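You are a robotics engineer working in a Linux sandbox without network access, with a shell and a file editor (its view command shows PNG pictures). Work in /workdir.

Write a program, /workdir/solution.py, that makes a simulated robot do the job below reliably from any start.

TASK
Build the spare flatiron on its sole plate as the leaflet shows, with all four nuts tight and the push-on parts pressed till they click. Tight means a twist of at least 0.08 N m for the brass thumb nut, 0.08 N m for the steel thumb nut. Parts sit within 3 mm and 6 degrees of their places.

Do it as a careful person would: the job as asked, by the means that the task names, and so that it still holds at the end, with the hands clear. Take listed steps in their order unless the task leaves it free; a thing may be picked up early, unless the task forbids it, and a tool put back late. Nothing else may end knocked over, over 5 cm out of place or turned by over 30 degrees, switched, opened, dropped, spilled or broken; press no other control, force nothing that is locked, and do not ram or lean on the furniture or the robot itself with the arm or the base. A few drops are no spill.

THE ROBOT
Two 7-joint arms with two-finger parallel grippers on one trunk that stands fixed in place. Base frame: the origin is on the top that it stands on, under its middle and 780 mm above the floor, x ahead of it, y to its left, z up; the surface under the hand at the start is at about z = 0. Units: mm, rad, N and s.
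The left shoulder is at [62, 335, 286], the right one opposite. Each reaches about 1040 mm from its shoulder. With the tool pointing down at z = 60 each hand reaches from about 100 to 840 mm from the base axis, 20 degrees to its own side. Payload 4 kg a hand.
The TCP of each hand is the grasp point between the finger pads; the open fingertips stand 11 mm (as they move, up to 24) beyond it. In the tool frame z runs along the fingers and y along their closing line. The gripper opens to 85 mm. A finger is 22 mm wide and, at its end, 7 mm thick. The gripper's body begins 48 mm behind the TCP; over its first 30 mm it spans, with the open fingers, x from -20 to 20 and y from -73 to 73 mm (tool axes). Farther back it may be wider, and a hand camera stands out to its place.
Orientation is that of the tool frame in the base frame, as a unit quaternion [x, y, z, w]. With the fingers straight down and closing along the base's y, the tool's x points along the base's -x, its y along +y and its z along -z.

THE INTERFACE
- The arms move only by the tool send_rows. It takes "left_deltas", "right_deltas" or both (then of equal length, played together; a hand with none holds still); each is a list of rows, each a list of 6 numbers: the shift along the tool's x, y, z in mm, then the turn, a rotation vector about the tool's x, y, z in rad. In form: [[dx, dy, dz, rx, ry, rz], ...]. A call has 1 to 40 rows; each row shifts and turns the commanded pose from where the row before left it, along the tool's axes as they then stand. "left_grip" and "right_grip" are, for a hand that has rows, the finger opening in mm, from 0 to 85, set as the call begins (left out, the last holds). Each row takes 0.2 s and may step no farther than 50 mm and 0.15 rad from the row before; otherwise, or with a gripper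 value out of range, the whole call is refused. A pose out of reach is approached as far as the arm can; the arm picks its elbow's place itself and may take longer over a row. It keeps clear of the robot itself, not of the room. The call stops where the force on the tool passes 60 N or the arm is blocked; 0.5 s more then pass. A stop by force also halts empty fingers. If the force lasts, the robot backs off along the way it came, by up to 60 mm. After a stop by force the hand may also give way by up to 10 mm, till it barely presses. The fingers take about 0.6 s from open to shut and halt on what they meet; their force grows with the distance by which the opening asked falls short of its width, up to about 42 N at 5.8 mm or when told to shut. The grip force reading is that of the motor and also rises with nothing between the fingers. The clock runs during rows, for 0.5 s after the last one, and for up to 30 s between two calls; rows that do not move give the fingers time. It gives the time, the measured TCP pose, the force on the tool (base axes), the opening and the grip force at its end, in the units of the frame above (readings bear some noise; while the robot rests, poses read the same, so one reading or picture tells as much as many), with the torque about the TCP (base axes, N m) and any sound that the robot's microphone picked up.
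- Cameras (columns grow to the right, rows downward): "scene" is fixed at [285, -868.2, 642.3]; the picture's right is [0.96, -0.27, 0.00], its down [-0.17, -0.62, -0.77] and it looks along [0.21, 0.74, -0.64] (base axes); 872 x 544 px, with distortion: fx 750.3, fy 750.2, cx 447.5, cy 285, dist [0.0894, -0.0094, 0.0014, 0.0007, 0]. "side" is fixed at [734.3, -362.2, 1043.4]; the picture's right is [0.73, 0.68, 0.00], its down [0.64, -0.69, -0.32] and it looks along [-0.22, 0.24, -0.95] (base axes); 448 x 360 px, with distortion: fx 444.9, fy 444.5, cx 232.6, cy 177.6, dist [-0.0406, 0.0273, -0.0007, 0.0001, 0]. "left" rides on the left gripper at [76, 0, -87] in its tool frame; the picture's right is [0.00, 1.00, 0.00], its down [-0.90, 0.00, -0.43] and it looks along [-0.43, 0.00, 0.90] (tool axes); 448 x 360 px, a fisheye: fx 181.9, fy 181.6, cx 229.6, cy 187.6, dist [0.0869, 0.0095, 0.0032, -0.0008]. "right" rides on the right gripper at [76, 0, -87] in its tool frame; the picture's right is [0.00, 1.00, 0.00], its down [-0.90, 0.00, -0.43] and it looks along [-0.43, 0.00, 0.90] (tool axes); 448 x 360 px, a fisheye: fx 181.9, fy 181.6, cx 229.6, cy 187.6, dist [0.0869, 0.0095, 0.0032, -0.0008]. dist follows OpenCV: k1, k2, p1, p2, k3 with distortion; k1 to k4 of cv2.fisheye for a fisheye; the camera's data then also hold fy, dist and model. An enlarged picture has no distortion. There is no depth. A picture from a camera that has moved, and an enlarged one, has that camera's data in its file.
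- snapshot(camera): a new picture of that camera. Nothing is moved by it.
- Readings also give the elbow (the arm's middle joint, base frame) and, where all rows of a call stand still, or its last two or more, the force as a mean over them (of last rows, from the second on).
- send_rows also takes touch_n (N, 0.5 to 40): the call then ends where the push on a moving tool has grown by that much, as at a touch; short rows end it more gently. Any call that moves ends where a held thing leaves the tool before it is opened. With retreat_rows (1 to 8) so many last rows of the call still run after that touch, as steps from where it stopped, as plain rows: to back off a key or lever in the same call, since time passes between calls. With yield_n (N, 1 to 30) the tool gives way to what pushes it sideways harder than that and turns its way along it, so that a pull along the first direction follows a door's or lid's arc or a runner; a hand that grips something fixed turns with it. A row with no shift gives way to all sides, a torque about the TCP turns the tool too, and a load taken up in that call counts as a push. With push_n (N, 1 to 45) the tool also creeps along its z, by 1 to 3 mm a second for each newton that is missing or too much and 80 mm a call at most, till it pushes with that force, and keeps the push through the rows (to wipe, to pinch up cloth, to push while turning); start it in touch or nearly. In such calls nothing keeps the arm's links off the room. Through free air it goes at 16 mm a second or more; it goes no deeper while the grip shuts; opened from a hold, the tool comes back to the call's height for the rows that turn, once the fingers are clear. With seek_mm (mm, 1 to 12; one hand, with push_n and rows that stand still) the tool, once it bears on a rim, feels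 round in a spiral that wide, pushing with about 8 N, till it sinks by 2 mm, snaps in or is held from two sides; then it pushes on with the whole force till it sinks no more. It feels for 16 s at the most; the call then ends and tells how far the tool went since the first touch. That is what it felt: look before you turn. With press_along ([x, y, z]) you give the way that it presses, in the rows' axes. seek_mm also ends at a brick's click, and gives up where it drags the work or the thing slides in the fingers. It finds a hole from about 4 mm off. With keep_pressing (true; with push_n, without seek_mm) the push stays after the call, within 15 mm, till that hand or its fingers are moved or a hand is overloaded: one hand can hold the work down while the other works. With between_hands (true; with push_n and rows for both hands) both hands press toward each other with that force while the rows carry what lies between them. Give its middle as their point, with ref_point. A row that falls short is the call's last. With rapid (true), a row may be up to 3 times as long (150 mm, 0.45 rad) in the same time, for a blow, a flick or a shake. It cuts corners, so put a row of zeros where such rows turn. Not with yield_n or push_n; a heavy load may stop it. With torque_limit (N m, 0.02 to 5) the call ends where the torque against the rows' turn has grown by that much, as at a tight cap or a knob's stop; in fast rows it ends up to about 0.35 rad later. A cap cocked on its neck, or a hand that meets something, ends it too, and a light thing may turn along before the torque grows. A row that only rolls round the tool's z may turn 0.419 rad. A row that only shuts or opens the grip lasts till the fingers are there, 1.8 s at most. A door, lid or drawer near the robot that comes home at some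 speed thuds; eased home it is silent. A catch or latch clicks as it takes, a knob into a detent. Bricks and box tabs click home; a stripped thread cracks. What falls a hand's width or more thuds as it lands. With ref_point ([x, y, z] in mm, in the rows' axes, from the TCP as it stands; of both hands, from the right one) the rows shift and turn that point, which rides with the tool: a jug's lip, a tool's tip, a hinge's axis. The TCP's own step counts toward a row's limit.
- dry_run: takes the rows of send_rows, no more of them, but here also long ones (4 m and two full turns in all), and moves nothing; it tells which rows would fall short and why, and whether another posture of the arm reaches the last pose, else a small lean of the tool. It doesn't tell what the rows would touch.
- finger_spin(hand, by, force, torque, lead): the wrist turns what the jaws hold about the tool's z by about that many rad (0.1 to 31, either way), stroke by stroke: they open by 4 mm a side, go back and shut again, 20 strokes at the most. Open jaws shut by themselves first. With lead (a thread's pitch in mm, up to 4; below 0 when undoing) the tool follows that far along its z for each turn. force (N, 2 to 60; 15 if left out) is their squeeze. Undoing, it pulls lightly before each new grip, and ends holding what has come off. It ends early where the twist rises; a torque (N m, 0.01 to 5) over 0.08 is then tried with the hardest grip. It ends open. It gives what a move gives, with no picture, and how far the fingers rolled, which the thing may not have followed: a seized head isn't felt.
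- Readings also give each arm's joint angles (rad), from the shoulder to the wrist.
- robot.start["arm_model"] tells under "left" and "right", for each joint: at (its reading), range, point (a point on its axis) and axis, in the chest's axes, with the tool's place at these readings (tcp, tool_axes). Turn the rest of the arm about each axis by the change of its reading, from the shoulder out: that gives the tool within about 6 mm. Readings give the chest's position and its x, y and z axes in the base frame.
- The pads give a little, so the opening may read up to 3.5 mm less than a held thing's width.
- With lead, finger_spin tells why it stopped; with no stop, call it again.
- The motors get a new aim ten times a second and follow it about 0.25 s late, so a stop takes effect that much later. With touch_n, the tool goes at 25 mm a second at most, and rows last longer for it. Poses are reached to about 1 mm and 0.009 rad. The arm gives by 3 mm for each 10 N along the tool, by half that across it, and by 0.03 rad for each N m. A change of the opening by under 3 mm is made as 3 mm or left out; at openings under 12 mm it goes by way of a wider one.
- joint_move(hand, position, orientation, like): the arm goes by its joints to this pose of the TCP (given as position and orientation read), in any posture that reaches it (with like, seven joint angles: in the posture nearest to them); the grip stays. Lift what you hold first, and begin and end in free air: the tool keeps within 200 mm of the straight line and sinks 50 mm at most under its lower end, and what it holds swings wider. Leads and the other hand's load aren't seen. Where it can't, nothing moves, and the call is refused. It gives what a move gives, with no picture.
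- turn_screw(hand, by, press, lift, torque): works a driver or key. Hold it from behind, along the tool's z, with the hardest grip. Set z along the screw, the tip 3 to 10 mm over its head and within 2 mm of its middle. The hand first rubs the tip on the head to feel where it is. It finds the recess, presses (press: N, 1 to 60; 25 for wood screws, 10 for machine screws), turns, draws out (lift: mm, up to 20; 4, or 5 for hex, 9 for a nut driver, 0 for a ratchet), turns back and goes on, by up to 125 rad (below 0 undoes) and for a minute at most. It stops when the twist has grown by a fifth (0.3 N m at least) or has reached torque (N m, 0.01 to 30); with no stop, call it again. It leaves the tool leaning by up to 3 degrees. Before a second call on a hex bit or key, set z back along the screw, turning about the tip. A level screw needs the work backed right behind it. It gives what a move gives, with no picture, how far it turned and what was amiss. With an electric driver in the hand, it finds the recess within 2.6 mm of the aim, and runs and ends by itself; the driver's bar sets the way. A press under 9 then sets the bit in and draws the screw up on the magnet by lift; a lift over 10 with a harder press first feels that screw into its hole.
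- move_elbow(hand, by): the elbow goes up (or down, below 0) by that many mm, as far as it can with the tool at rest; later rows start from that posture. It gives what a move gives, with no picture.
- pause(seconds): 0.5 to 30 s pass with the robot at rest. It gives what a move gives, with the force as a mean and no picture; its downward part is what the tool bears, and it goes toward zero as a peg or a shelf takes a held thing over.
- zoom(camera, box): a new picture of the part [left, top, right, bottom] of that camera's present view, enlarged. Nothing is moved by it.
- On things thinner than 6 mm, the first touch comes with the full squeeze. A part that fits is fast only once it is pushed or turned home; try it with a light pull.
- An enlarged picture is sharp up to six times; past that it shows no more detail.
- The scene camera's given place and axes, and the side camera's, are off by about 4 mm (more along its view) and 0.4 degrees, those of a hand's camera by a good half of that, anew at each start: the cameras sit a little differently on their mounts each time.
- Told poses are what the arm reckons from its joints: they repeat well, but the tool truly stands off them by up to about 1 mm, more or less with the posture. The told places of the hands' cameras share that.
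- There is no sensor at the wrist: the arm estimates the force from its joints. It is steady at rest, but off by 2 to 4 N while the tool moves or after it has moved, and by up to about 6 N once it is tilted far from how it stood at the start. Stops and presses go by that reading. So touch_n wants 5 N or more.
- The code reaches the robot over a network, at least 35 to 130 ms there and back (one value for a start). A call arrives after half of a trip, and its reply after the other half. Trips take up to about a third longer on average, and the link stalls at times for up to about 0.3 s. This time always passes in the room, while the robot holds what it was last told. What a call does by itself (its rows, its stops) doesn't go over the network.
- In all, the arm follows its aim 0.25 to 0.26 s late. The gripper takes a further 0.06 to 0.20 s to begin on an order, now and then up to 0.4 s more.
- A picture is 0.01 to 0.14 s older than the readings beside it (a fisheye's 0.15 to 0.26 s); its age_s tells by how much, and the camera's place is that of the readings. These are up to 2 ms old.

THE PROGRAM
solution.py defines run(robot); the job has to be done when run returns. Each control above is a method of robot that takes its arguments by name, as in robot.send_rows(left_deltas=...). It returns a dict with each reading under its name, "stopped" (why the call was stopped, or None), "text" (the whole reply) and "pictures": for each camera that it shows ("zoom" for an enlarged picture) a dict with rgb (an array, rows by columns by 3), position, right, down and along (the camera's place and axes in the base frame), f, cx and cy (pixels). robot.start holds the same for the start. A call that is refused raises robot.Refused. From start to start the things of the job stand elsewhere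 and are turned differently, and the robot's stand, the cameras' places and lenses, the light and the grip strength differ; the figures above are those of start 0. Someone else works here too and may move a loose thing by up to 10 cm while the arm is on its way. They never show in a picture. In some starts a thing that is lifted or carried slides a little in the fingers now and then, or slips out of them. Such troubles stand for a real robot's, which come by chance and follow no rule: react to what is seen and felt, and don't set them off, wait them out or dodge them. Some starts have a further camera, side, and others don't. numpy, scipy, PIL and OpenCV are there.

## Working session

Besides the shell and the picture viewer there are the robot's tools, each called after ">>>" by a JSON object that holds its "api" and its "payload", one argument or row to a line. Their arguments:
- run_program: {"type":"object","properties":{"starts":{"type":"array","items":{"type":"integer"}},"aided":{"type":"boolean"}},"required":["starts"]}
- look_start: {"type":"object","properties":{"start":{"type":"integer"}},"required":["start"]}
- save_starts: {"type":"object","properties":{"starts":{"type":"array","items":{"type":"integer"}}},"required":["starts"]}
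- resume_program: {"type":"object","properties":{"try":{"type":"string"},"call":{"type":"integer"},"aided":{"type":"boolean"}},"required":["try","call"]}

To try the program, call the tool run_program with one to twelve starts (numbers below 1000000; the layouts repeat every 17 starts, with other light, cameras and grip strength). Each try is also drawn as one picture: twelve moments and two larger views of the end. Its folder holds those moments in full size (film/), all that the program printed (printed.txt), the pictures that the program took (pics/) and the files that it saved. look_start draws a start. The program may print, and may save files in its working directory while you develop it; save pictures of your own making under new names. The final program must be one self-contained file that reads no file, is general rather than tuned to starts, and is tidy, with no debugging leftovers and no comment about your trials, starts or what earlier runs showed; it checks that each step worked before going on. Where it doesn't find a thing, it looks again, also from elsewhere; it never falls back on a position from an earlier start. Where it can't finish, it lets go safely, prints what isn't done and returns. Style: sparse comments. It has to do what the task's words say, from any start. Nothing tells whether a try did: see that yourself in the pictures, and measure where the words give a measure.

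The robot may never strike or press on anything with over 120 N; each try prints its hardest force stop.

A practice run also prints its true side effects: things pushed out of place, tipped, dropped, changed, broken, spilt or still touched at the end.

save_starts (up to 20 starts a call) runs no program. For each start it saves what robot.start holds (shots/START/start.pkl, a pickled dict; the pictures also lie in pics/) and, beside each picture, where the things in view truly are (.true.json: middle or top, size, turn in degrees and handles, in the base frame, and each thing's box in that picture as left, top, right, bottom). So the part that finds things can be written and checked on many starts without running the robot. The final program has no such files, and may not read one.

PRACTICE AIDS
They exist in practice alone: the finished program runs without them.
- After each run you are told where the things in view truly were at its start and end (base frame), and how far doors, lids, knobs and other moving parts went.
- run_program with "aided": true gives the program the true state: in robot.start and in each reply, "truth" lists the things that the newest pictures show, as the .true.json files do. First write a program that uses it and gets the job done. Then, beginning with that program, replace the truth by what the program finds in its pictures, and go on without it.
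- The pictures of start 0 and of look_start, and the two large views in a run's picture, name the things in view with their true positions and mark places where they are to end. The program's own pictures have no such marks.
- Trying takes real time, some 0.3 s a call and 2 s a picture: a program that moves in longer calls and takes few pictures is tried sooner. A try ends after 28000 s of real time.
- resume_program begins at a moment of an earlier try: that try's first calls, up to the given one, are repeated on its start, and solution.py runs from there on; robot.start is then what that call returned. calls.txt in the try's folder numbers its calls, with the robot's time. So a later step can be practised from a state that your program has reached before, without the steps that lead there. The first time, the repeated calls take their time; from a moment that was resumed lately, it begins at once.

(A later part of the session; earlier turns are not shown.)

```bash
cd /workdir && cat src/a_geom.py src/b_parts.py
```

```text
"""Builds the flatiron on its sole plate, in the leaflet's order. Units: mm, rad, N."""
from functools import lru_cache

import cv2
import numpy as np
from scipy.spatial import ConvexHull
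from scipy.spatial.transform import Rotation

X, Y, Z = np.eye(3)
rad = np.radians


def unit(v):
    v = np.asarray(v, float)
    return v / np.maximum(np.linalg.norm(v, axis=-1, keepdims=True), 1e-12)


def turn(axis, angle=1.0):
    return cv2.Rodrigues(np.asarray(axis, float) * angle)[0]


def rotvec(R):
    return Rotation.from_matrix(R).as_rotvec()


def angle(a, b):
    return np.arccos(np.clip(np.dot(unit(a), unit(b)), -1, 1))


def pose(R=None, p=(0, 0, 0)):
    T = np.eye(4)
    T[:3, 3] = p
    if R is not None:
        T[:3, :3] = R
    return T


def shift(x, y, z):
    return pose(None, (x, y, z))


def inv(T):
    return pose(T[:3, :3].T, -T[:3, :3].T @ T[:3, 3])


def carry(T, points):
    return np.asarray(points, float) @ T[:3, :3].T + T[:3, 3]


def moved(T, d=(0, 0, 0), w=(0, 0, 0)):
    """T shifted by d and turned by w about its own origin, both in base axes."""
    return pose(turn(w) @ T[:3, :3], T[:3, 3] + d)


def swing(a, b):
    """The smallest rotation that takes direction a to direction b."""
    axis = np.cross(unit(a), unit(b))
    if np.linalg.norm(axis) < 1e-9:
        axis = np.cross(a, X if abs(unit(a)[0]) < 0.9 else Y)
    return turn(unit(axis), angle(a, b))


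def downward(yaw):
    c, s = np.cos(yaw), np.sin(yaw)
    return np.array([[c, s, 0], [s, -c, 0], [0, 0, -1.0]])


def heading(v):
    return np.arctan2(v[1], v[0])


def wrap(a):
    return (a + np.pi) % (2 * np.pi) - np.pi


def apart(A, B):
    """Distance and angle between two poses."""
    return np.linalg.norm(A[:3, 3] - B[:3, 3]), np.linalg.norm(rotvec(A[:3, :3].T @ B[:3, :3]))


def carry_all(poses, points):
    return np.einsum('nij,mj->nmi', poses[:, :3, :3], points) + poses[:, None, :3, 3]


def circle(r, n=32):
    a = np.arange(n) * 2 * np.pi / n
    return r * np.c_[np.cos(a), np.sin(a)]


def oblong(hx, hy, r, n=3):
    points = []
    for k, (sx, sy) in enumerate(((1, 1), (-1, 1), (-1, -1), (1, -1))):
        a = (k + np.linspace(0, 1, n + 1)) * np.pi / 2
        points.append(np.c_[sx * (hx - r) + r * np.cos(a), sy * (hy - r) + r * np.sin(a)])
    return np.vstack(points)


def mirrored(half):
    half = np.array(half, float)
    return np.vstack([half[::-1], half * [1, -1]])


def ring(outline, z):
    return np.c_[outline, np.full(len(outline), float(z))]


class Shape:
    """A body made of convex lofts: its edges, coloured skin points and hulls."""

    def __init__(self, step=1.0):
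        self.step = step
        self.edges = np.zeros((0, 14))
        self.skin = np.zeros((0, 6))
        self.colours = np.zeros(0, 'U8')
        self.corners = np.zeros((0, 3))
        self.hulls, self.ends = [], []

    def _edge(self, a, b, n1, n2, crease):
        rows = []
        for a, b, n1, n2, crease in zip(a, b, n1, n2, crease):
            length = np.linalg.norm(b - a)
            k = max(1, int(round(length / self.step)))
            rest = np.r_[unit(b - a), n1, n2, crease, length / k]
            rows.append(np.c_[a + np.outer((np.arange(k) + 0.5) / k, b - a), np.tile(rest, (k, 1))])
        self.edges = np.vstack([self.edges] + rows)

    def _paint(self, points, normals, colour):
        self.skin = np.vstack([self.skin, np.c_[points, np.broadcast_to(normals, points.shape)]])
        self.colours = np.r_[self.colours, [colour] * len(points)]

    def loft(self, rings, colour='', at=np.eye(4), lines=(), sharp=50):
        r = carry(at, np.array(rings))
        after = np.roll(r, -1, 1)
        sides = unit(np.cross(after[1:] - r[:-1], r[1:] - after[:-1]))
        up = np.broadcast_to(at[:3, 2], r[:1].shape)
        faces = np.concatenate([-up, sides, up])
        limit = np.cos(rad(sharp))
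        for k in range(len(r)):
            crease = (np.sum(faces[k] * faces[k + 1], 1) < limit) | (k in lines)
            self._edge(r[k], after[k], faces[k], faces[k + 1], crease)
        for k, n in enumerate(sides):
            before = np.roll(n, 1, 0)
            self._edge(r[k], r[k + 1], before, n, np.sum(before * n, 1) < limit)
            height = np.linalg.norm(r[k + 1] - r[k], axis=1).mean()
            for j in range(len(n)):
                width = np.linalg.norm(after[k, j] - r[k, j])
                for s in self._spread(width):
                    t = self._spread(height)[:, None]
                    low, high = (r[i, j] + s * (after[i, j] - r[i, j]) for i in (k, k + 1))
                    self._paint(low + t * (high - low), n[j], colour)
        for k, normal in ((0, -at[:3, 2]), (-1, at[:3, 2])):
            middle = r[k].mean(0)
            rim = np.vstack([a + np.outer(self._spread(np.linalg.norm(b - a)), b - a)
                             for a, b in zip(r[k], after[k])])
            for s in (0.55, 0.8):
                self._paint(middle + s * (rim - middle), normal, colour)
        points = r.reshape(-1, 3)
        self.corners = np.vstack([self.corners, points])
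        self.ends.append(len(self.corners))
        self.hulls.append(np.unique(ConvexHull(points).equations.round(4), axis=0))
        return self

    def _spread(self, length):
        k = max(1, int(round(length / (2.5 * self.step))))
        return (np.arange(k) + 0.5) / k

    def lathe(self, profile, colour='', at=np.eye(4), lines=(), n=32):
        return self.loft([ring(circle(r, n), z) for r, z in profile], colour, at, lines)

    def prism(self, outline, z0, z1, colour='', at=np.eye(4)):
        return self.loft([ring(outline, z0), ring(outline, z1)], colour, at)

    def mark(self, outline, z, x=0.0, y=0.0, side=1):
        """A line on a level face, such as the rim of a hole."""
        a = ring(np.asarray(outline) + [x, y], z)
        n = np.tile(Z * side, (len(a), 1))
        self._edge(a, np.roll(a, -1, 0), n, n, np.ones(len(a)))
        return self

    def blocks(self, points, eye, margin=-0.25):
        """Which points this body hides from the eye (all in its own frame)."""
        hidden = np.zeros(len(points), bool)
        for hull in self.hulls:
            near = points @ hull[:, :3].T + hull[:, 3] - margin
            far = hull[:, :3] @ eye + hull[:, 3] - margin
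            with np.errstate(divide='ignore', invalid='ignore'):
                t = near / (near - far)
            enter = np.where(near > 0, np.where(far < 0, t, 2), 0).max(1)
            leave = np.where((near <= 0) & (far > 0), t, 1).min(1)
            hidden |= enter < leave
        return hidden

    def distance(self, points):
        return np.min([(points @ hull[:, :3].T + hull[:, 3]).max(1) for hull in self.hulls], 0)

    @property
    def bounds(self):
        return self.corners.min(0), self.corners.max(0)

    def contour(self, eye):
        """Indices of the edges that show from the eye."""
        e = self.edges
        ray = eye - e[:, :3]
        front1, front2 = np.sum(ray * e[:, 6:9], 1) > 0, np.sum(ray * e[:, 9:12], 1) > 0
        k = np.flatnonzero((front1 != front2) | (front1 & (e[:, 12] > 0)))
        return k[~self.blocks(e[k, :3], eye)]


# The iron's frame: origin on top of the sole at its thick post, x toward the tip.
SOLE_LINE = mirrored([(-95.3, 39.6), (-91.6, 43.3), (-30, 43.5), (-15, 43.0), (0, 41.7), (15, 39.25), (30, 35.6),
                      (45, 31.0), (60, 25.35), (75, 18.35), (90, 9.9), (103.4, 1.5)])
PLATE_LINE = mirrored([(-66, 24), (-62, 28), (-30, 28), (-15, 27.7), (0, 26.45), (15, 24.1), (30, 20.75),
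                       (45, 16.4), (67, 8.1)])
DECK_LINE = mirrored([(-91.7, 24.8), (-87.6, 28.9), (-30, 28.95), (-15, 28.75), (0, 27.8), (15, 26.05), (30, 23.5),
                      (45, 20.2), (60, 16.1), (75.8, 10.85)])
SKIRT_LINE = mirrored([(-95, 39), (-91, 43), (-30, 43), (-15, 42.6), (0, 41.3), (15, 38.8), (35, 33.8), (55, 27),
                       (78, 16.5), (102, 1.5)])
PLATE_HOLES = [(56, 0, 3.2), (-56, 0, 3.2), (18, 0, 3.2), (0, 0, 4.2), (-30, 19, 3.7), (-30, -19, 3.7)]
STUDS = [(56, 0, 2.3, 59.6), (-56, 0, 2.3, 59.6), (-30, 19, 2.45, 21.5), (-30, -19, 2.45, 21.5), (0, 0, 2.95, 25),
         (18, 0, 2.0, 26), (-78.5, 13, 1.9, 10), (-78.5, -13, 1.9, 10)]
BOARD_HALF, SOLE_PLACE = np.array([370, 160]), shift(0, 35, 7)
SOLE_THICKNESS, BOARD_THICKNESS, THREAD = 7, 9, 1.0


def with_pin(shape, x, y, r, z0, z1, colour):
    return shape.lathe([(r, z0), (r, z1 - 0.55 * r), (0.62 * r, z1)], colour, shift(x, y, 0), n=16)


def with_holes(shape, z, holes):
    for x, y, r in holes:
        shape.mark(circle(r, 24), z, x, y)
    return shape


def drum(r, h, colour, top=0.0, bottom=0.0, bevel=0.35):
    shape = Shape(0.7).lathe([(r - bevel, 0), (r, bevel), (r, h - bevel), (r - bevel, h)], colour, lines=(1, 2))
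    if top:
        shape.mark(circle(top, 24), h)
    if bottom:
        shape.mark(circle(bottom, 24), 0, side=-1)
    return shape


def make_nut(r, h, colour):
    shape = Shape(0.7).lathe([(r - 0.6, 0), (r + 0.1, 0.7), (r + 0.1, h - 0.7), (r - 0.6, h)], colour, lines=(0, 3))
    return shape.mark(circle(2.82, 24), h).mark(circle(3.85, 24), 0, side=-1)


def make_sole():
    shape = Shape(1.2).prism(SOLE_LINE, -SOLE_THICKNESS, 0, 'metal')
    for x, y, r, h in STUDS:
        with_pin(shape, x, y, r, 0, h, 'metal')
    return shape


def make_fittings():
    """The jig, the rests and the pegs, in the board's frame."""
    blocks = [(6, 29.4, 5, -102.3, 35, 0)]
    blocks += [(27, 6.1, 5, -57.15, 35 + side * 50.4, 0) for side in (1, -1)]
    blocks += [(18, 6.3, 5, 69.45, 35 + side * 28.56, -side * rad(24)) for side in (1, -1)]
    blocks += [(5, 15, 7, x + d, y, 0) for x, y in ((-257.5, 110), (-257.5, 25), (253, 0)) for d in (39.5, -39.5)]
    shape = Shape(2)
    for hx, hy, height, x, y, yaw in blocks:
        shape.prism(oblong(hx, hy, 0.5, 1), 0, height, 'brown', pose(turn(Z, yaw), (x, y, 0)))
    for x, r, height in ((-319, 1.7, 6), (115.5, 2.5, 9)):
        shape.lathe([(r, 0), (r, height)], 'wood', shift(x, -110, 0), n=8)
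    return shape


def make_cover():
    top = DECK_LINE * [0.996, 0.985]
    shape = Shape(1.2).loft([ring(SKIRT_LINE, 0), ring(SKIRT_LINE, 3), ring(top, 34)], 'metal')
    return with_holes(shape.prism(top, 34, 40, 'metal'), 40, [(56, 0, 3.8), (-56, 0, 3.8), (0, 0, 7.8)])


def make_thermostat():
    shape = Shape(0.7).prism(oblong(19, 9, 2) + [8, 0], 0, 8, 'blue').lathe([(6, 8), (6, 11)], 'brass')
    for side in (1, -1):
        shape.prism(oblong(8.2, 1.75, 0.05, 1) + [17.8, side * 5.77], 8, 8.5, 'brass')
    return with_holes(with_pin(shape, 0, 0, 2.2, 11, 18, 'brass'), 8, [(18, 0, 2.65)])


def make_block():
    shape = with_pin(Shape(0.7).prism(oblong(7.9, 21, 1.8), 0, 12.4, 'brown'), 0, 0, 1.9, 12.4, 19, 'brass')
    return with_holes(shape, 12.4, [(0, 13, 2.63), (0, -13, 2.63)])


def make_bulb():
    dome = [(5.95 * np.cos(a), 11.2 + 5.6 * np.sin(a)) for a in np.linspace(0, 1.4, 5)]
    return Shape(0.7).lathe([(5.6, 0), (6, 0.4), (6, 7)], 'metal').lathe([(5.95, 7)] + dome, 'white')


def make_handle():
    a = np.linspace(0, np.pi / 2, 4)
    section = [*zip(1 - np.sin(a), 50.3 - 6.3 * np.cos(a)), *zip(1 - np.cos(a), 57.6 + 6.3 * np.sin(a))]
    shape = Shape(1.2).loft([ring(oblong(73.7 - 6.3 * i, 12.1 - 6.3 * i, 6.5 - 6.3 * i), z) for i, z in section], 'red')
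    for x in (56, -56):
        shape.lathe([(13.2, 0), (13.2, 13), (10.9, 29), (9.9, 34)], 'red', shift(x, 0, 0))
        shape.lathe([(9.9, 24), (10.9, 29), (11.7, 46), (9.7, 50)], 'red', shift(x, 0, 0))
        shape.mark(circle(9, 24), 0, x, side=-1)
    shape.lathe([(9, 61), (9, 64.8)], 'black', shift(-58, 0, 0)).lathe([(10.45, 61), (10.45, 65)], 'red', shift(54, 0, 0))
    shape.lathe([(6.1, 63.5), (6.1, 68)], 'brass', shift(54, 0, 0))
    return with_pin(with_pin(shape, -58, 0, 2.85, 63, 75.8, 'black'), 54, 0, 1.95, 66, 74, 'brass')


class Hold:
    """A way to pinch a part: the closing line (None: any across its axis) and the patch that the pads meet."""

    def __init__(self, line, width, low, high):
        self.line, self.width = line, width
        spans = [np.linspace(a, b, max(1, int(round(b - a)) + 1)) for a, b in zip(low, high)]
        self.patch = np.stack(np.meshgrid(*spans), -1).reshape(-1, 3)
        self.middle = self.patch.mean(0)


def round_holds(r, z0, z1, length=0):
    holds = [Hold(None, 2 * r, (0, 0, z0), (0, 0, z1))]
    if length:
        holds.append(Hold(Z, length, (-0.6 * r, -0.6 * r, length / 2), (0.6 * r, 0.6 * r, length / 2)))
    return holds


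class Kind:
    """fit: 'loose', 'push' or 'screw'. turns: how many ways round it goes on (0: any)."""

    def __init__(self, name, shape, holds, fit='loose', turns=0, reversible=False):
        self.name, self.shape, self.holds = name, shape, holds
        self.fit, self.turns, self.reversible = fit, turns, reversible
        low, high = shape.bounds
        self.middle, self.size = (low + high) / 2, high - low
        self.radius = np.linalg.norm(shape.corners - self.middle, axis=1).max()


SOLE = Kind('sole plate', make_sole(), [], turns=1)
BOARD = Kind('board', Shape(4).prism(oblong(*BOARD_HALF, 0.1, 1), -BOARD_THICKNESS, 0, 'wood'), [], turns=2)
JIG = Kind('fittings', make_fittings(), [], turns=1)
ELEMENT = Kind('heating element', with_holes(Shape(1.2).prism(PLATE_LINE, 0, 4, 'beige'), 4, PLATE_HOLES),
               [Hold(Y, 56, (-33, 0, 0), (-13, 0, 4))], turns=1)
PLATE = Kind('pressure plate', with_holes(Shape(1.2).prism(PLATE_LINE, 0, 7, 'black'), 7, PLATE_HOLES),
             [Hold(Y, 56, (-33, 0, 0), (-13, 0, 7))], turns=1)
BRASS = Kind('brass nut', make_nut(8, 10, 'brass'), round_holds(8, 0.5, 9.5, 10), 'screw')
STEEL = Kind('steel nut', make_nut(8.5, 12, 'metal'), round_holds(8.5, 0.5, 11.5, 12), 'screw')
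SPACER = Kind('spacer', drum(7.1, 8, 'white', 3.55, 3.55), round_holds(7, 0.5, 7.5, 8), reversible=True)
THERMOSTAT = Kind('thermostat', make_thermostat(),
                  [Hold(Y, 18, (-3, 0, 0), (17, 0, 8)), Hold(X, 38, (8, -7, 0), (8, 7, 8))], turns=1)
SPINDLE = Kind('spindle', with_pin(drum(6, 23, 'yellow'), 0, 0, 2.8, 23, 30, 'metal'),
               round_holds(6, 0.5, 22.5), 'push')
BLOCK = Kind('terminal block', make_block(),
             [Hold(Y, 42, (-6, 0, 0), (6, 0, 12)), Hold(X, 16, (0, -10, 0), (0, 10, 12))], turns=2)
FUSE = Kind('fuse', drum(6, 13.6, 'green', bottom=2.6).lathe([(4.4, 12), (4.4, 14)], 'metal'), round_holds(6, 0.5, 13.5, 14), 'push')
COVER = Kind('cover', make_cover(), [Hold(Y, 58, (-33, 0, 34), (-13, 0, 40))], turns=1)
DECK = Kind('deck', with_holes(Shape(1.2).prism(DECK_LINE, 0, 9, 'red'), 9, [(56, 0, 3.45), (-56, 0, 3.45), (0, 0, 7.1)]),
            [Hold(Y, 58, (-33, 0, 0), (-13, 0, 9))], turns=1)
KNOB = Kind('knob', drum(17.9, 12, 'black'), round_holds(18, 0.5, 11.5, 12), 'push')
HANDLE = Kind('handle', make_handle(),
              [Hold(Y, 24, (-10, 0, 49), (10, 0, 59)), Hold(Z, 20, (-10, -7, 54), (10, 7, 54)),
               Hold(X, 26.4, (56, 0, 0), (56, 0, 14)), Hold(X, 26.4, (-56, 0, 0), (-56, 0, 14))], 'push', turns=1)
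BULB = Kind('bulb', make_bulb(), round_holds(6, 0.5, 11), 'push')
SLEEVE = Kind('cord sleeve', drum(8, 14, 'grey', bottom=4.6).lathe([(7.55, 14), (5.8, 37.7)], 'grey'),
              round_holds(8, 0.5, 14), 'push')
CAP = Kind('lamp cap', drum(9.45, 24.2, 'orange', bottom=7.6), round_holds(9.5, 0.5, 23.5, 24), 'push')


class Step:
    """A part, the earlier step whose part takes it (None: the sole), and its seat and pin tops in that one's frame."""

    def __init__(self, kind, host, seat, pins):
        self.kind, self.host, self.seat, self.pins = kind, host, shift(*seat), np.array(pins, float)
        self.rise = self.pins[:, 2].max() - seat[2]


LONG_STUDS = [(56, 0, 59.6), (-56, 0, 59.6)]
LEAFLET = {
    'element': Step(ELEMENT, None, (0, 0, 0), LONG_STUDS),
    'plate': Step(PLATE, None, (0, 0, 4), LONG_STUDS),
    'left brass nut': Step(BRASS, None, (-30, 19, 11), [(-30, 19, 21.5)]),
    'right brass nut': Step(BRASS, None, (-30, -19, 11), [(-30, -19, 21.5)]),
    'spacer': Step(SPACER, None, (0, 0, 11), [(0, 0, 25)]),
    'thermostat': Step(THERMOSTAT, None, (0, 0, 19), [(0, 0, 25), (18, 0, 26)]),
    'spindle': Step(SPINDLE, 'thermostat', (0, 0, 11), [(0, 0, 18)]),
    'block': Step(BLOCK, None, (-78.5, 0, 0), [(-78.5, 13, 10), (-78.5, -13, 10)]),
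    'fuse': Step(FUSE, 'block', (0, 0, 12.4), [(0, 0, 19)]),
    'cover': Step(COVER, None, (0, 0, 0), LONG_STUDS),
    'deck': Step(DECK, None, (0, 0, 40), LONG_STUDS),
    'front steel nut': Step(STEEL, None, (56, 0, 49), [(56, 0, 59.6)]),
    'rear steel nut': Step(STEEL, None, (-56, 0, 49), [(-56, 0, 59.6)]),
    'knob': Step(KNOB, 'spindle', (0, 0, 23), [(0, 0, 30)]),
    'handle': Step(HANDLE, 'deck', (0, 0, 9), [(56, 0, 21), (-56, 0, 21)]),
    'bulb': Step(BULB, 'handle', (54, 0, 68), [(54, 0, 74)]),
    'sleeve': Step(SLEEVE, 'handle', (-58, 0, 64.8), [(-58, 0, 75.8)]),
    'cap': Step(CAP, 'bulb', (0, 0, -3), [(0, 0, 16.8)]),
}


class Body:
    def __init__(self, kind, T):
        self.kind, self.shape, self.pose = kind, kind.shape, T

    @property
    def middle(self):
        return carry(self.pose, self.kind.middle)

    @property
    def tilt(self):
        return angle(self.pose[:3, 2], Z)
```

```bash
cd /workdir && cat src/c_view.py src/d_arm.py
```

```text
class View:
    """A picture with its camera's pose and the bodies that may hide things in it."""

    def __init__(self, picture, camera, screens=()):
        self.rgb = picture['rgb']
        self.f, self.cx, self.cy = picture['f'], picture['cx'], picture['cy']
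        self.fy, self.dist = picture.get('fy', self.f), picture.get('dist')
        self.fisheye = picture.get('model') == 'fisheye'
        self.camera, self.screens = camera, list(screens)
        self.cache = {}

    @property
    def eye(self):
        return self.camera[:3, 3]

    def project(self, points):
        q = (np.asarray(points, float) - self.eye) @ self.camera[:3, :3]
        if self.fisheye:
            r = np.maximum(np.hypot(q[..., 0], q[..., 1]), 1e-9)
            a = np.arctan2(r, q[..., 2])
            k = a * np.polyval(np.r_[self.dist[::-1], 1], a * a) / r
        else:
            k = 1 / np.maximum(q[..., 2], 1e-3)
            if self.dist is not None:
                r2 = np.minimum((q[..., 0] ** 2 + q[..., 1] ** 2) * k * k, 2)
                k = k * (1 + self.dist[0] * r2 + self.dist[1] * r2 * r2)
        return np.stack([self.cx + self.f * k * q[..., 0], self.cy + self.fy * k * q[..., 1]], -1)

    def inside(self, uv, border=3):
        h, w = self.rgb.shape[:2]
        return ((uv[..., 0] > border) & (uv[..., 0] < w - 1 - border)
                & (uv[..., 1] > border) & (uv[..., 1] < h - 1 - border))

    def shows(self, points, screens=()):
        seen = self.inside(self.project(points))
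        for shape, T, margin in self.screens + list(screens):
            back = inv(T)
            local, eye = carry(back, points[seen]), carry(back, self.eye)
            low, high = shape.bounds
            rays = local - eye
            t = np.clip(rays @ ((low + high) / 2 - eye) / np.sum(rays * rays, 1), 0, 1)
            near = np.linalg.norm(eye + t[:, None] * rays - (low + high) / 2, axis=1) < np.linalg.norm(high - low) / 2 + 2
            if near.any():
                seen[np.flatnonzero(seen)[near]] = ~shape.blocks(local[near], eye, margin)
        return seen

    def grain(self, point):
        """Millimetres per pixel at the point."""
        ray = point - self.eye
        slant = 1 if self.fisheye else max(unit(ray) @ self.camera[:3, 2], 0.3) ** 1.5
        return np.linalg.norm(ray) * slant / self.f

    @staticmethod
    def pick(image, uv):
        flat = np.clip(uv.reshape(-1, 2), -9, 9000).astype(np.float32)
        n = len(flat)
        flat = np.resize(flat, (n // 512 + 1, 512, 2))
        out = cv2.remap(image, flat, None, cv2.INTER_LINEAR, borderMode=cv2.BORDER_REPLICATE)
        return out.reshape(-1, image.shape[2])[:n].reshape(uv.shape[:-1] + (-1,))

    def tensor(self, blur):
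        """Colour gradients as (xx - yy, 2 xy, xx + yy), per blur length."""
        blur = float(2 ** (np.round(2 * np.log2(np.clip(blur, 1, 8))) / 2))
        if blur not in self.cache:
            tone = cv2.GaussianBlur(self.rgb.astype(np.float32), (0, 0), blur)
            tone = cv2.transform(np.log(tone + 40), OPPONENT)
            gx, gy = (cv2.Sobel(tone, -1, a, b, scale=(blur + 0.5) / 8) for a, b in ((1, 0), (0, 1)))
            xx, yy, xy = (cv2.transform(g, np.ones((1, 3))) for g in (gx * gx, gy * gy, gx * gy))
            self.cache[blur] = cv2.merge([xx - yy, 2 * xy, xx + yy])
        return self.cache[blur]

    def across(self, points, tangents):
        """Directions across edges: in space, and as doubled angles in the picture."""
        normals = unit(np.cross(tangents, points - self.eye))
        t = unit(self.project(points + 0.1 * tangents) - self.project(points))
        return normals, np.c_[t[:, 1] ** 2 - t[:, 0] ** 2, -2 * t[:, 0] * t[:, 1]]

    def feel(self, points, tangents, reach):
        """For each edge point: its normal, the way to the best edge along it, and its strength."""
        normals, double = self.across(points, tangents)
        grain = self.grain(points.mean(0))
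        blur = max(1.0, reach / grain / 9)
        step = blur * grain * 0.7
        k = int(np.ceil(reach / step)) + 1
        s = np.arange(-k, k + 1) * step
        t = self.pick(self.tensor(blur), self.project(points[:, None] + s[:, None] * normals[:, None]))
        aligned = np.sum(t[..., :2] * double[:, None], -1)
        g = np.sqrt(np.maximum(aligned + t[..., 2], 0))
        strength = (np.maximum(aligned, 0) / (t[..., 2] + FAINT ** 2))[:, 1:-1]
        strength = strength * ((g[:, 1:-1] >= g[:, :-2]) & (g[:, 1:-1] > g[:, 2:]))
        merit = strength * np.exp(-(s[1:-1] / reach) ** 2) * (g[:, 1:-1] + 1e-6) ** 0.25
        i, j = np.arange(len(points)), merit.argmax(1)
        a, b, c = g[i, j], g[i, j + 1], g[i, j + 2]
        fine = np.clip((a - c) / np.minimum(a - 2 * b + c, -1e-9) / 2, -0.5, 0.5)
        return normals, s[j + 1] + fine * step, strength[i, j]


OPPONENT = np.array([[0.33, 0.34, 0.33], [1.0, -1.0, 0.0], [0.45, 0.45, -0.9]], np.float32)
FAINT = 0.02


def visible_edges(shape, T, view, screens=(), most=400):
    k = shape.contour(carry(inv(T), view.eye))
    k = k[view.shows(carry(T, shape.edges[k, :3]), screens)]
    k = k[np.linspace(0, len(k) - 1, min(most, len(k))).astype(int)]
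    e = shape.edges[k]
    return carry(T, e[:, :3]), e[:, 3:6] @ T[:3, :3].T, k


def edge_gaps(shape, T, views, reach, screens):
    """Visible edge points, their normals, the gaps to the pictures' edges, and weights."""
    rows = [np.zeros((0, 9))]
    for view in views:
        points, tangents, k = visible_edges(shape, T, view, screens)
        if len(points) > 3:
            grain = view.grain(points.mean(0))
            span = max(reach, 2.5 * grain)
            normals, gaps, strength = view.feel(points, tangents, span)
            weight = strength * np.maximum(0, 1 - (gaps / span / 1.2) ** 2) ** 2
            rows.append(np.c_[points, normals, gaps, weight, shape.edges[k, 13] / (0.15 ** 2 + grain ** 2) / 4])
    rows = np.vstack(rows)
    return rows[:, :3], rows[:, 3:6], rows[:, 6], rows[:, 7], rows[:, 8]


def fit(shape, T, views, reaches, spread, axes=np.eye(3), screens=(), pivot=None, start=None):
    """The pose near T at which the shape's edges meet the pictures'; spread is T's doubt in shift and turn."""
    pivot = np.mean(shape.bounds, 0) if pivot is None else pivot
    prior, now = 1 / np.square(spread), T if start is None else start
    for reach in reaches:
        points, normals, gaps, weight, worth = edge_gaps(shape, now, views, reach, screens)
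        centre = carry(now, pivot)
        J = np.c_[normals @ axes, np.cross(points - centre, normals) @ axes]
        gone = np.r_[(centre - carry(T, pivot)) @ axes, rotvec(now[:3, :3] @ T[:3, :3].T) @ axes]
        d = np.zeros(6)
        for _ in range(4):
            w = weight * worth / (1 + ((gaps - J @ d) / (reach / 3)) ** 2) / max(1, reach)
            d = np.linalg.solve(J.T @ (J * w[:, None]) + np.diag(prior), J.T @ (w * gaps) - prior * gone)
        R = turn(axes @ d[3:]) @ now[:3, :3]
        now = pose(R, centre + axes @ d[:3] - R @ pivot)
    return now


def support(shape, T, views, screens=(), reach=0.5):
    """The share of the shape's visible edges that the pictures bear out."""
    _, _, _, weight, worth = edge_gaps(shape, T, views, reach, screens)
    return float(weight @ worth / worth.sum()) if len(weight) > 10 else 0.0


PITCH = np.arctan2(0.4307, 0.9025)
MOUNT = pose(np.array([Y, [-np.cos(PITCH), 0, -np.sin(PITCH)], [-np.sin(PITCH), 0, np.cos(PITCH)]]).T, (75.7, 0, -86.8))
PAD_HALF, PAD_THICK, PAD_LENGTH = 11.0, 6.6, 37.5
SWIVELS = rad(np.arange(-60, 61, 15))


class Trouble(Exception):
    pass


def tip(width):
    """How far the fingertips stand beyond the TCP at this opening."""
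    return 11 + np.sqrt(57.27 ** 2 - (width / 2 - 5.78) ** 2) - np.sqrt(57.27 ** 2 - 36.72 ** 2)


@lru_cache(None)
def pads(width):
    """The pads' edges, as the hand's camera sees them."""
    a, r, half = np.linspace(0, np.pi / 2, 5), 4.7, 10.92
    corner = np.c_[half - r + r * np.cos(a), r * np.sin(a) - r]
    outline = np.vstack([[[-half, -PAD_LENGTH], [half, -PAD_LENGTH]], corner, corner[::-1] * [-1, 1]])
    at, inner = pose(turn(X, np.pi / 2), (0, 0, tip(width))), width / 2 + 0.15
    shape = Shape(0.7).prism(outline, -inner - 6.55, -inner, at=at).prism(outline, inner, inner + 6.55, at=at)
    y, z = np.abs(shape.edges[:, 1]), shape.edges[:, 2] - tip(width)
    shape.edges = shape.edges[(z > -30) & ((y < inner + 6.4) | (z > -7))]
    return shape


@lru_cache(None)
def finger_screen(width):
    shape, end = Shape(50), tip(width)
    for side in (1, -1):
        shape.prism(oblong(11, 3.3, 0.1, 1) + [0, side * (width / 2 + 3.3)], end - 38, end)
        shape.prism(oblong(7.5, 4, 0.1, 1) + [0, side * (width / 2 + 10)], end - 38, end - 6)
        shape.prism(oblong(17, 16, 0.1, 1) + [0, side * (width / 2 + 16)], -80, end - 37)
    return shape.prism(oblong(20, 35, 0.1, 1), -85, -47)


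@lru_cache(None)
def gripper_balls(width, shut):
    """Balls (x, y, z, r) that fill the hand at an opening, with the fingers as long as they get at `shut`."""
    h, end = width / 2, tip(width)
    balls = [(x, h + y, tip(shut) - z, 0) for x in np.linspace(-PAD_HALF, PAD_HALF, 5) for y in (0, PAD_THICK)
             for z in (0, 5, 11, 19, 28, 37)]
    balls += [(x, h + 11, end - z, 2.7) for x in (-5, 0, 5) for z in (8.5, 16, 24, 32)]
    heel, pivot = np.array([h + 25.7, end - 51]), np.array([30.6, -83.1])
    knuckle = pivot + 0.556 * turn(Z, rad(-56))[:2, :2] @ (heel - pivot)
    toe, root = np.array([h + 7.8, end - 44.7]), np.array([12.7, -76.6])
    for side in (1, -1):
        balls += [(side * 7, *(heel + t * (knuckle - heel)), 7) for t in (0, 0.33, 0.66, 1)]
        balls += [(side * x, *(toe + t * (root - toe)), 6.5) for t, x in ((0, 8.5), (0.2, 9), (0.4, 13), (0.7, 13))]
        balls += [(side * 4, *(toe + heel) / 2, 7)]
    balls += [(0, 18, -60, 12), (0, 22, -85, 20), (62, 25, -150, 28)]
    balls += [(x, -y, z, r) for x, y, z, r in balls]
    balls += [(0, 0, -60, 12), (-44, 0, -94, 19), (-44, 0, -108, 19), (81, 0, -98, 22), (0, 0, -130, 42)]
    return np.array(balls + [(0, 0, z, 46) for z in range(-170, -320, -35)])


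def zyz(R, bend):
    """Angles about z, y and z that make up R; bend picks the sign of the middle one."""
    return (np.arctan2(bend * R[..., 1, 2], bend * R[..., 0, 2]), bend * np.arccos(np.clip(R[..., 2, 2], -1, 1)),
            np.arctan2(bend * R[..., 2, 1], -bend * R[..., 2, 0]))


class Rig:
    """The robot's calls and its latest readings."""

    def __init__(self, robot):
        self.robot, self.now = robot, robot.start
        self.arms = [Arm(self, side) for side in ('right', 'left')]

    def call(self, name, **args):
        reply = getattr(self.robot, name)(**args)
        trace(name, args, reply)  #dev
        if 'left_position' in reply:
            self.now = reply
        return reply


class Arm:
    def __init__(self, rig, side):
        self.rig, self.side = rig, side
        start, model = rig.now, rig.now['arm_model'][side]
        joints = np.array(model['point'])
        self.chest = np.array(start['chest axes']).T
        self.shoulder = start['chest position'] + self.chest @ [*joints[0, :2], joints[1, 2]]
        links = np.diff([*joints[1::2], model['tcp']], axis=0)
        self.upper, self.fore, self.hand = np.linalg.norm(links, axis=1)
        self.senses = np.ones(7)
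        self.senses[::2] = np.sign(np.sum(np.array(model['axis'])[::2] * [Z, *links], 1))
        self.limits = np.array(model['range'])
        self.aim, self.mount, self.lens = self.pose, MOUNT, start['pictures'][side]

    def reading(self, name):
        return np.array(self.rig.now[f'{self.side}_{name}'])

    @property
    def pose(self):
        return pose(Rotation.from_quat(self.reading('orientation')).as_matrix(), self.reading('position'))

    @property
    def width(self):
        return float(self.reading('width'))

    def solve(self, poses, swivels=SWIVELS):
        """For each pose, swivel and wrist bend: joint angles, their room to the limits, and the elbow and wrist."""
        R = (self.chest.T @ poses[:, :3, :3])[:, None]
        wrist = ((poses[:, :3, 3] - self.shoulder) @ self.chest)[:, None] - self.hand * R[..., 2]
        d = np.linalg.norm(wrist, axis=-1, keepdims=True)
        line = wrist / d
        across = unit(np.cross(Z, line))
        along = np.minimum((self.upper ** 2 - self.fore ** 2 + d * d) / (2 * d), self.upper - 0.01)
        s = np.asarray(swivels)[..., None]
        elbow = along * line + np.sqrt(self.upper ** 2 - along ** 2) * (np.cos(s) * np.cross(line, across) + np.sin(s) * across)
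        u, f = unit(elbow), unit(wrist - elbow)
        n = unit(np.cross(u, f))
        upper, fore = (np.stack([np.cross(n, v), n, v], -1) for v in (u, f))
        a1, a2, a3 = zyz(upper, np.where(upper[..., 2, 0] < 0, 1, -1))
        a4 = np.arccos(np.clip(np.sum(u * f, -1), -1, 1))
        rest = np.swapaxes(fore, -1, -2) @ R @ turn(Z, np.pi)
        q = np.concatenate([np.stack([a1, a2, a3, a4, a5, a6, a7], -1) * self.senses
                            for a5, a6, a7 in (zyz(rest, 1), zyz(rest, -1))], 1)
        room = np.minimum(q - self.limits[:, 0], self.limits[:, 1] - q).min(-1)
        room = np.minimum(room, np.tile(a4, 2) - 0.2)
        room = np.where(d[..., 0] < self.upper + self.fore, room, -1)
        elbow, wrist = (np.tile(np.broadcast_to(v, u.shape), (1, 2, 1)) @ self.chest.T + self.shoulder for v in (elbow, wrist))
        return q, room, elbow, wrist

    def rows(self, poses, step):
        rows, A = [], self.aim
        for B in poses:
            w, d = rotvec(A[:3, :3].T @ B[:3, :3]), B[:3, 3] - A[:3, 3]
            n = max(1, int(np.ceil(max(np.linalg.norm(d) / step, np.linalg.norm(w) / 0.145) - 1e-6)))
            rows += [[*map(float, d @ A[:3, :3] @ turn(w * i / n) / n), *map(float, w / n)] for i in range(n)]
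            A = B
        return rows

    def can_follow(self, poses):
        """Whether the arm, as it stands, can go along these poses."""
        poses = [poses[i] for i in np.unique(np.linspace(0, len(poses) - 1, 14).round().astype(int))]
        rows, A = [], self.aim
        for B in poses:
            rows.append([*map(float, (B[:3, 3] - A[:3, 3]) @ A[:3, :3]), *map(float, rotvec(A[:3, :3].T @ B[:3, :3]))])
            A = B
        return 'short' not in self.rig.call('dry_run', **{f'{self.side}_deltas': rows})['text']

    def move(self, *poses, grip=None, step=45.0, still=0, loaded=False, **options):
        rows = self.rows(poses, step) + [[0.0] * 6] * still
        if grip is not None:
            options[f'{self.side}_grip'] = float(np.clip(grip, 0, 85))
        pieces = int(np.ceil(len(rows) / 40))
        for k in range(pieces):
            piece = rows[k * len(rows) // pieces:(k + 1) * len(rows) // pieces]
            reply = self.rig.call('send_rows', **{f'{self.side}_deltas': piece}, **options)
            if reply['stopped']:
                break
        self.aim = poses[-1] if poses else self.aim
        if reply['stopped'] or not loaded:
            self.follow(reply['stopped'] or 'push_n' in options)
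        return reply

    def follow(self, lost=False):
        """Keep the reckoning of the commanded pose in step with the readings."""
        now = self.pose
        distance, twist = apart(self.aim, now)
        share = 1 if lost or distance > 2 or twist > 0.03 else 0.3
        self.aim = moved(self.aim, share * (now - self.aim)[:3, 3], share * rotvec(now[:3, :3] @ self.aim[:3, :3].T))

    def grip(self, width):
        return self.move(grip=width, still=1)

    def press(self, forces):
        """Pushes down with each force in turn, steering the side load to nothing; tells whether it clicked."""
        rest, zero = self.aim, self.reading('contact_force')
        load, give, clicked = np.zeros(3), 0.33, False
        slant = -0.14 * unit((rest[:3, 3] - self.shoulder) * [1, 1, 0]) - Z
        for force in forces:
            depth = np.clip((force - load[2]) * give, 0, 8)
            reply = self.move(moved(self.aim, depth * slant + load * [0.12, 0.12, 0]), step=1.5, still=2, loaded=True)
            load = self.reading('contact_force') - zero
            clicked = 'snap' in reply['text']
            say('press', force, load, (self.aim - rest)[:3, 3], (self.pose - rest)[:3, 3], self.width, clicked)  #dev
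            if clicked or reply['stopped'] or self.pose[2, 3] < rest[2, 3] - 12:
                break
            if load[2] > 8:
                give = np.clip((self.aim - self.pose)[2, 3] / -load[2], 0.15, 0.55)
        self.move(pose(rest[:3, :3], np.r_[rest[:2, 3], self.pose[2, 3]]), step=4, still=1)
        return clicked

    def roll(self, start, by, rate, grip, **options):
        """From the start pose, turns the hand about its own axis once the fingers have moved; gives how far."""
        n = int(np.ceil(abs(by) / rate))
        rows = [[0.0] * 6] + self.rows([start], 5) + [[0.0] * 5 + [float(by / n)]] * n
        reply = self.rig.call('send_rows', **{f'{self.side}_deltas': rows, f'{self.side}_grip': float(grip)}, **options)
        self.aim = start @ pose(turn(Z, by))
        self.follow(reply['stopped'])
        return by + wrap(rotvec(start[:3, :3].T @ self.pose[:3, :3])[2] - by), reply['stopped']

    def raise_elbow(self, height):
        sag = height - self.reading('elbow')[2]
        if sag > 30:
            self.rig.call('move_elbow', hand=self.side, by=float(sag))
            self.follow()

    def swing_to(self, T, like):
        try:
            self.rig.call('joint_move', hand=self.side, position=[*map(float, T[:3, 3])], like=[*map(float, like)],
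                          orientation=[*map(float, Rotation.from_matrix(T[:3, :3]).as_quat())])
        except self.rig.robot.Refused:
            return False
        self.aim = T
        self.follow()
        return apart(T, self.pose)[0] < 10

    def look(self, point, radius):
        """An enlarged picture of what lies round the point, or None if it is out of view."""
        lens = View(self.lens, self.pose @ self.mount)
        middle, half = lens.project(point), max(radius / lens.grain(point), 16)
        if not lens.inside(middle, 8) or angle(point - lens.eye, lens.camera[:3, 2]) > 1.05:
            return None
        box = np.clip(np.r_[middle - half, middle + half], 0, np.tile(lens.rgb.shape[1::-1], 2))
        picture = self.rig.call('zoom', camera=self.side, box=[int(round(b)) for b in box])['pictures']['zoom']
        axes = np.array([picture[k] for k in ('right', 'down', 'along')]).T
        tool = pose(Rotation.from_matrix(axes @ MOUNT[:3, :3].T).as_matrix(), self.reading('position'))
        view = View(picture, tool @ self.mount, [(finger_screen(round(self.width)), tool, 0.6)])
        view.tool = tool
        view.width, view.side = self.width, self.side  #dev
        return view

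    def calibrate(self):
        """Finds where the camera sits on the hand, from pictures of the fingers."""
        shots = []
        for width in (85, 55, 25):
            self.move(grip=width, still=5)
            for side in (1, -1):
                view = self.look(carry(self.pose, [0, side * (width / 2 + 3), tip(width) - 12]), 24)
                view.screens = []
                shots.append((view, pads(width)))
        gone = np.zeros(6)
        for reach in (4, 3, 2.5, 2, 1.5, 1, 0.7, 0.5, 0.4, 0.3):
            mount = moved(MOUNT, gone[:3], gone[3:])
            found = []
            for view, shape in shots:
                view.camera = mount
                found.append(edge_gaps(shape, np.eye(4), [view], reach, ()))
            points, normals, gaps, weight, worth = map(np.concatenate, zip(*found))
            J = -np.c_[normals, np.cross(points - mount[:3, 3], normals)]
            prior, d = 1 / np.r_[[5.0] * 3, [0.004 if reach < 1.2 else 1e-4] * 3] ** 2, np.zeros(6)
            for _ in range(4):
                w = weight * worth / (1 + ((gaps - J @ d) / (reach / 3)) ** 2)
                d = np.linalg.solve(J.T @ (J * w[:, None]) + np.diag(prior), J.T @ (w * gaps) - prior * gone)
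            gone += d
        self.mount = moved(MOUNT, gone[:3], gone[3:])
        say('calibration', self.side, gone[:3], np.degrees(gone[3:]), weight.mean())  #dev
        return weight.mean() > 0.3
```

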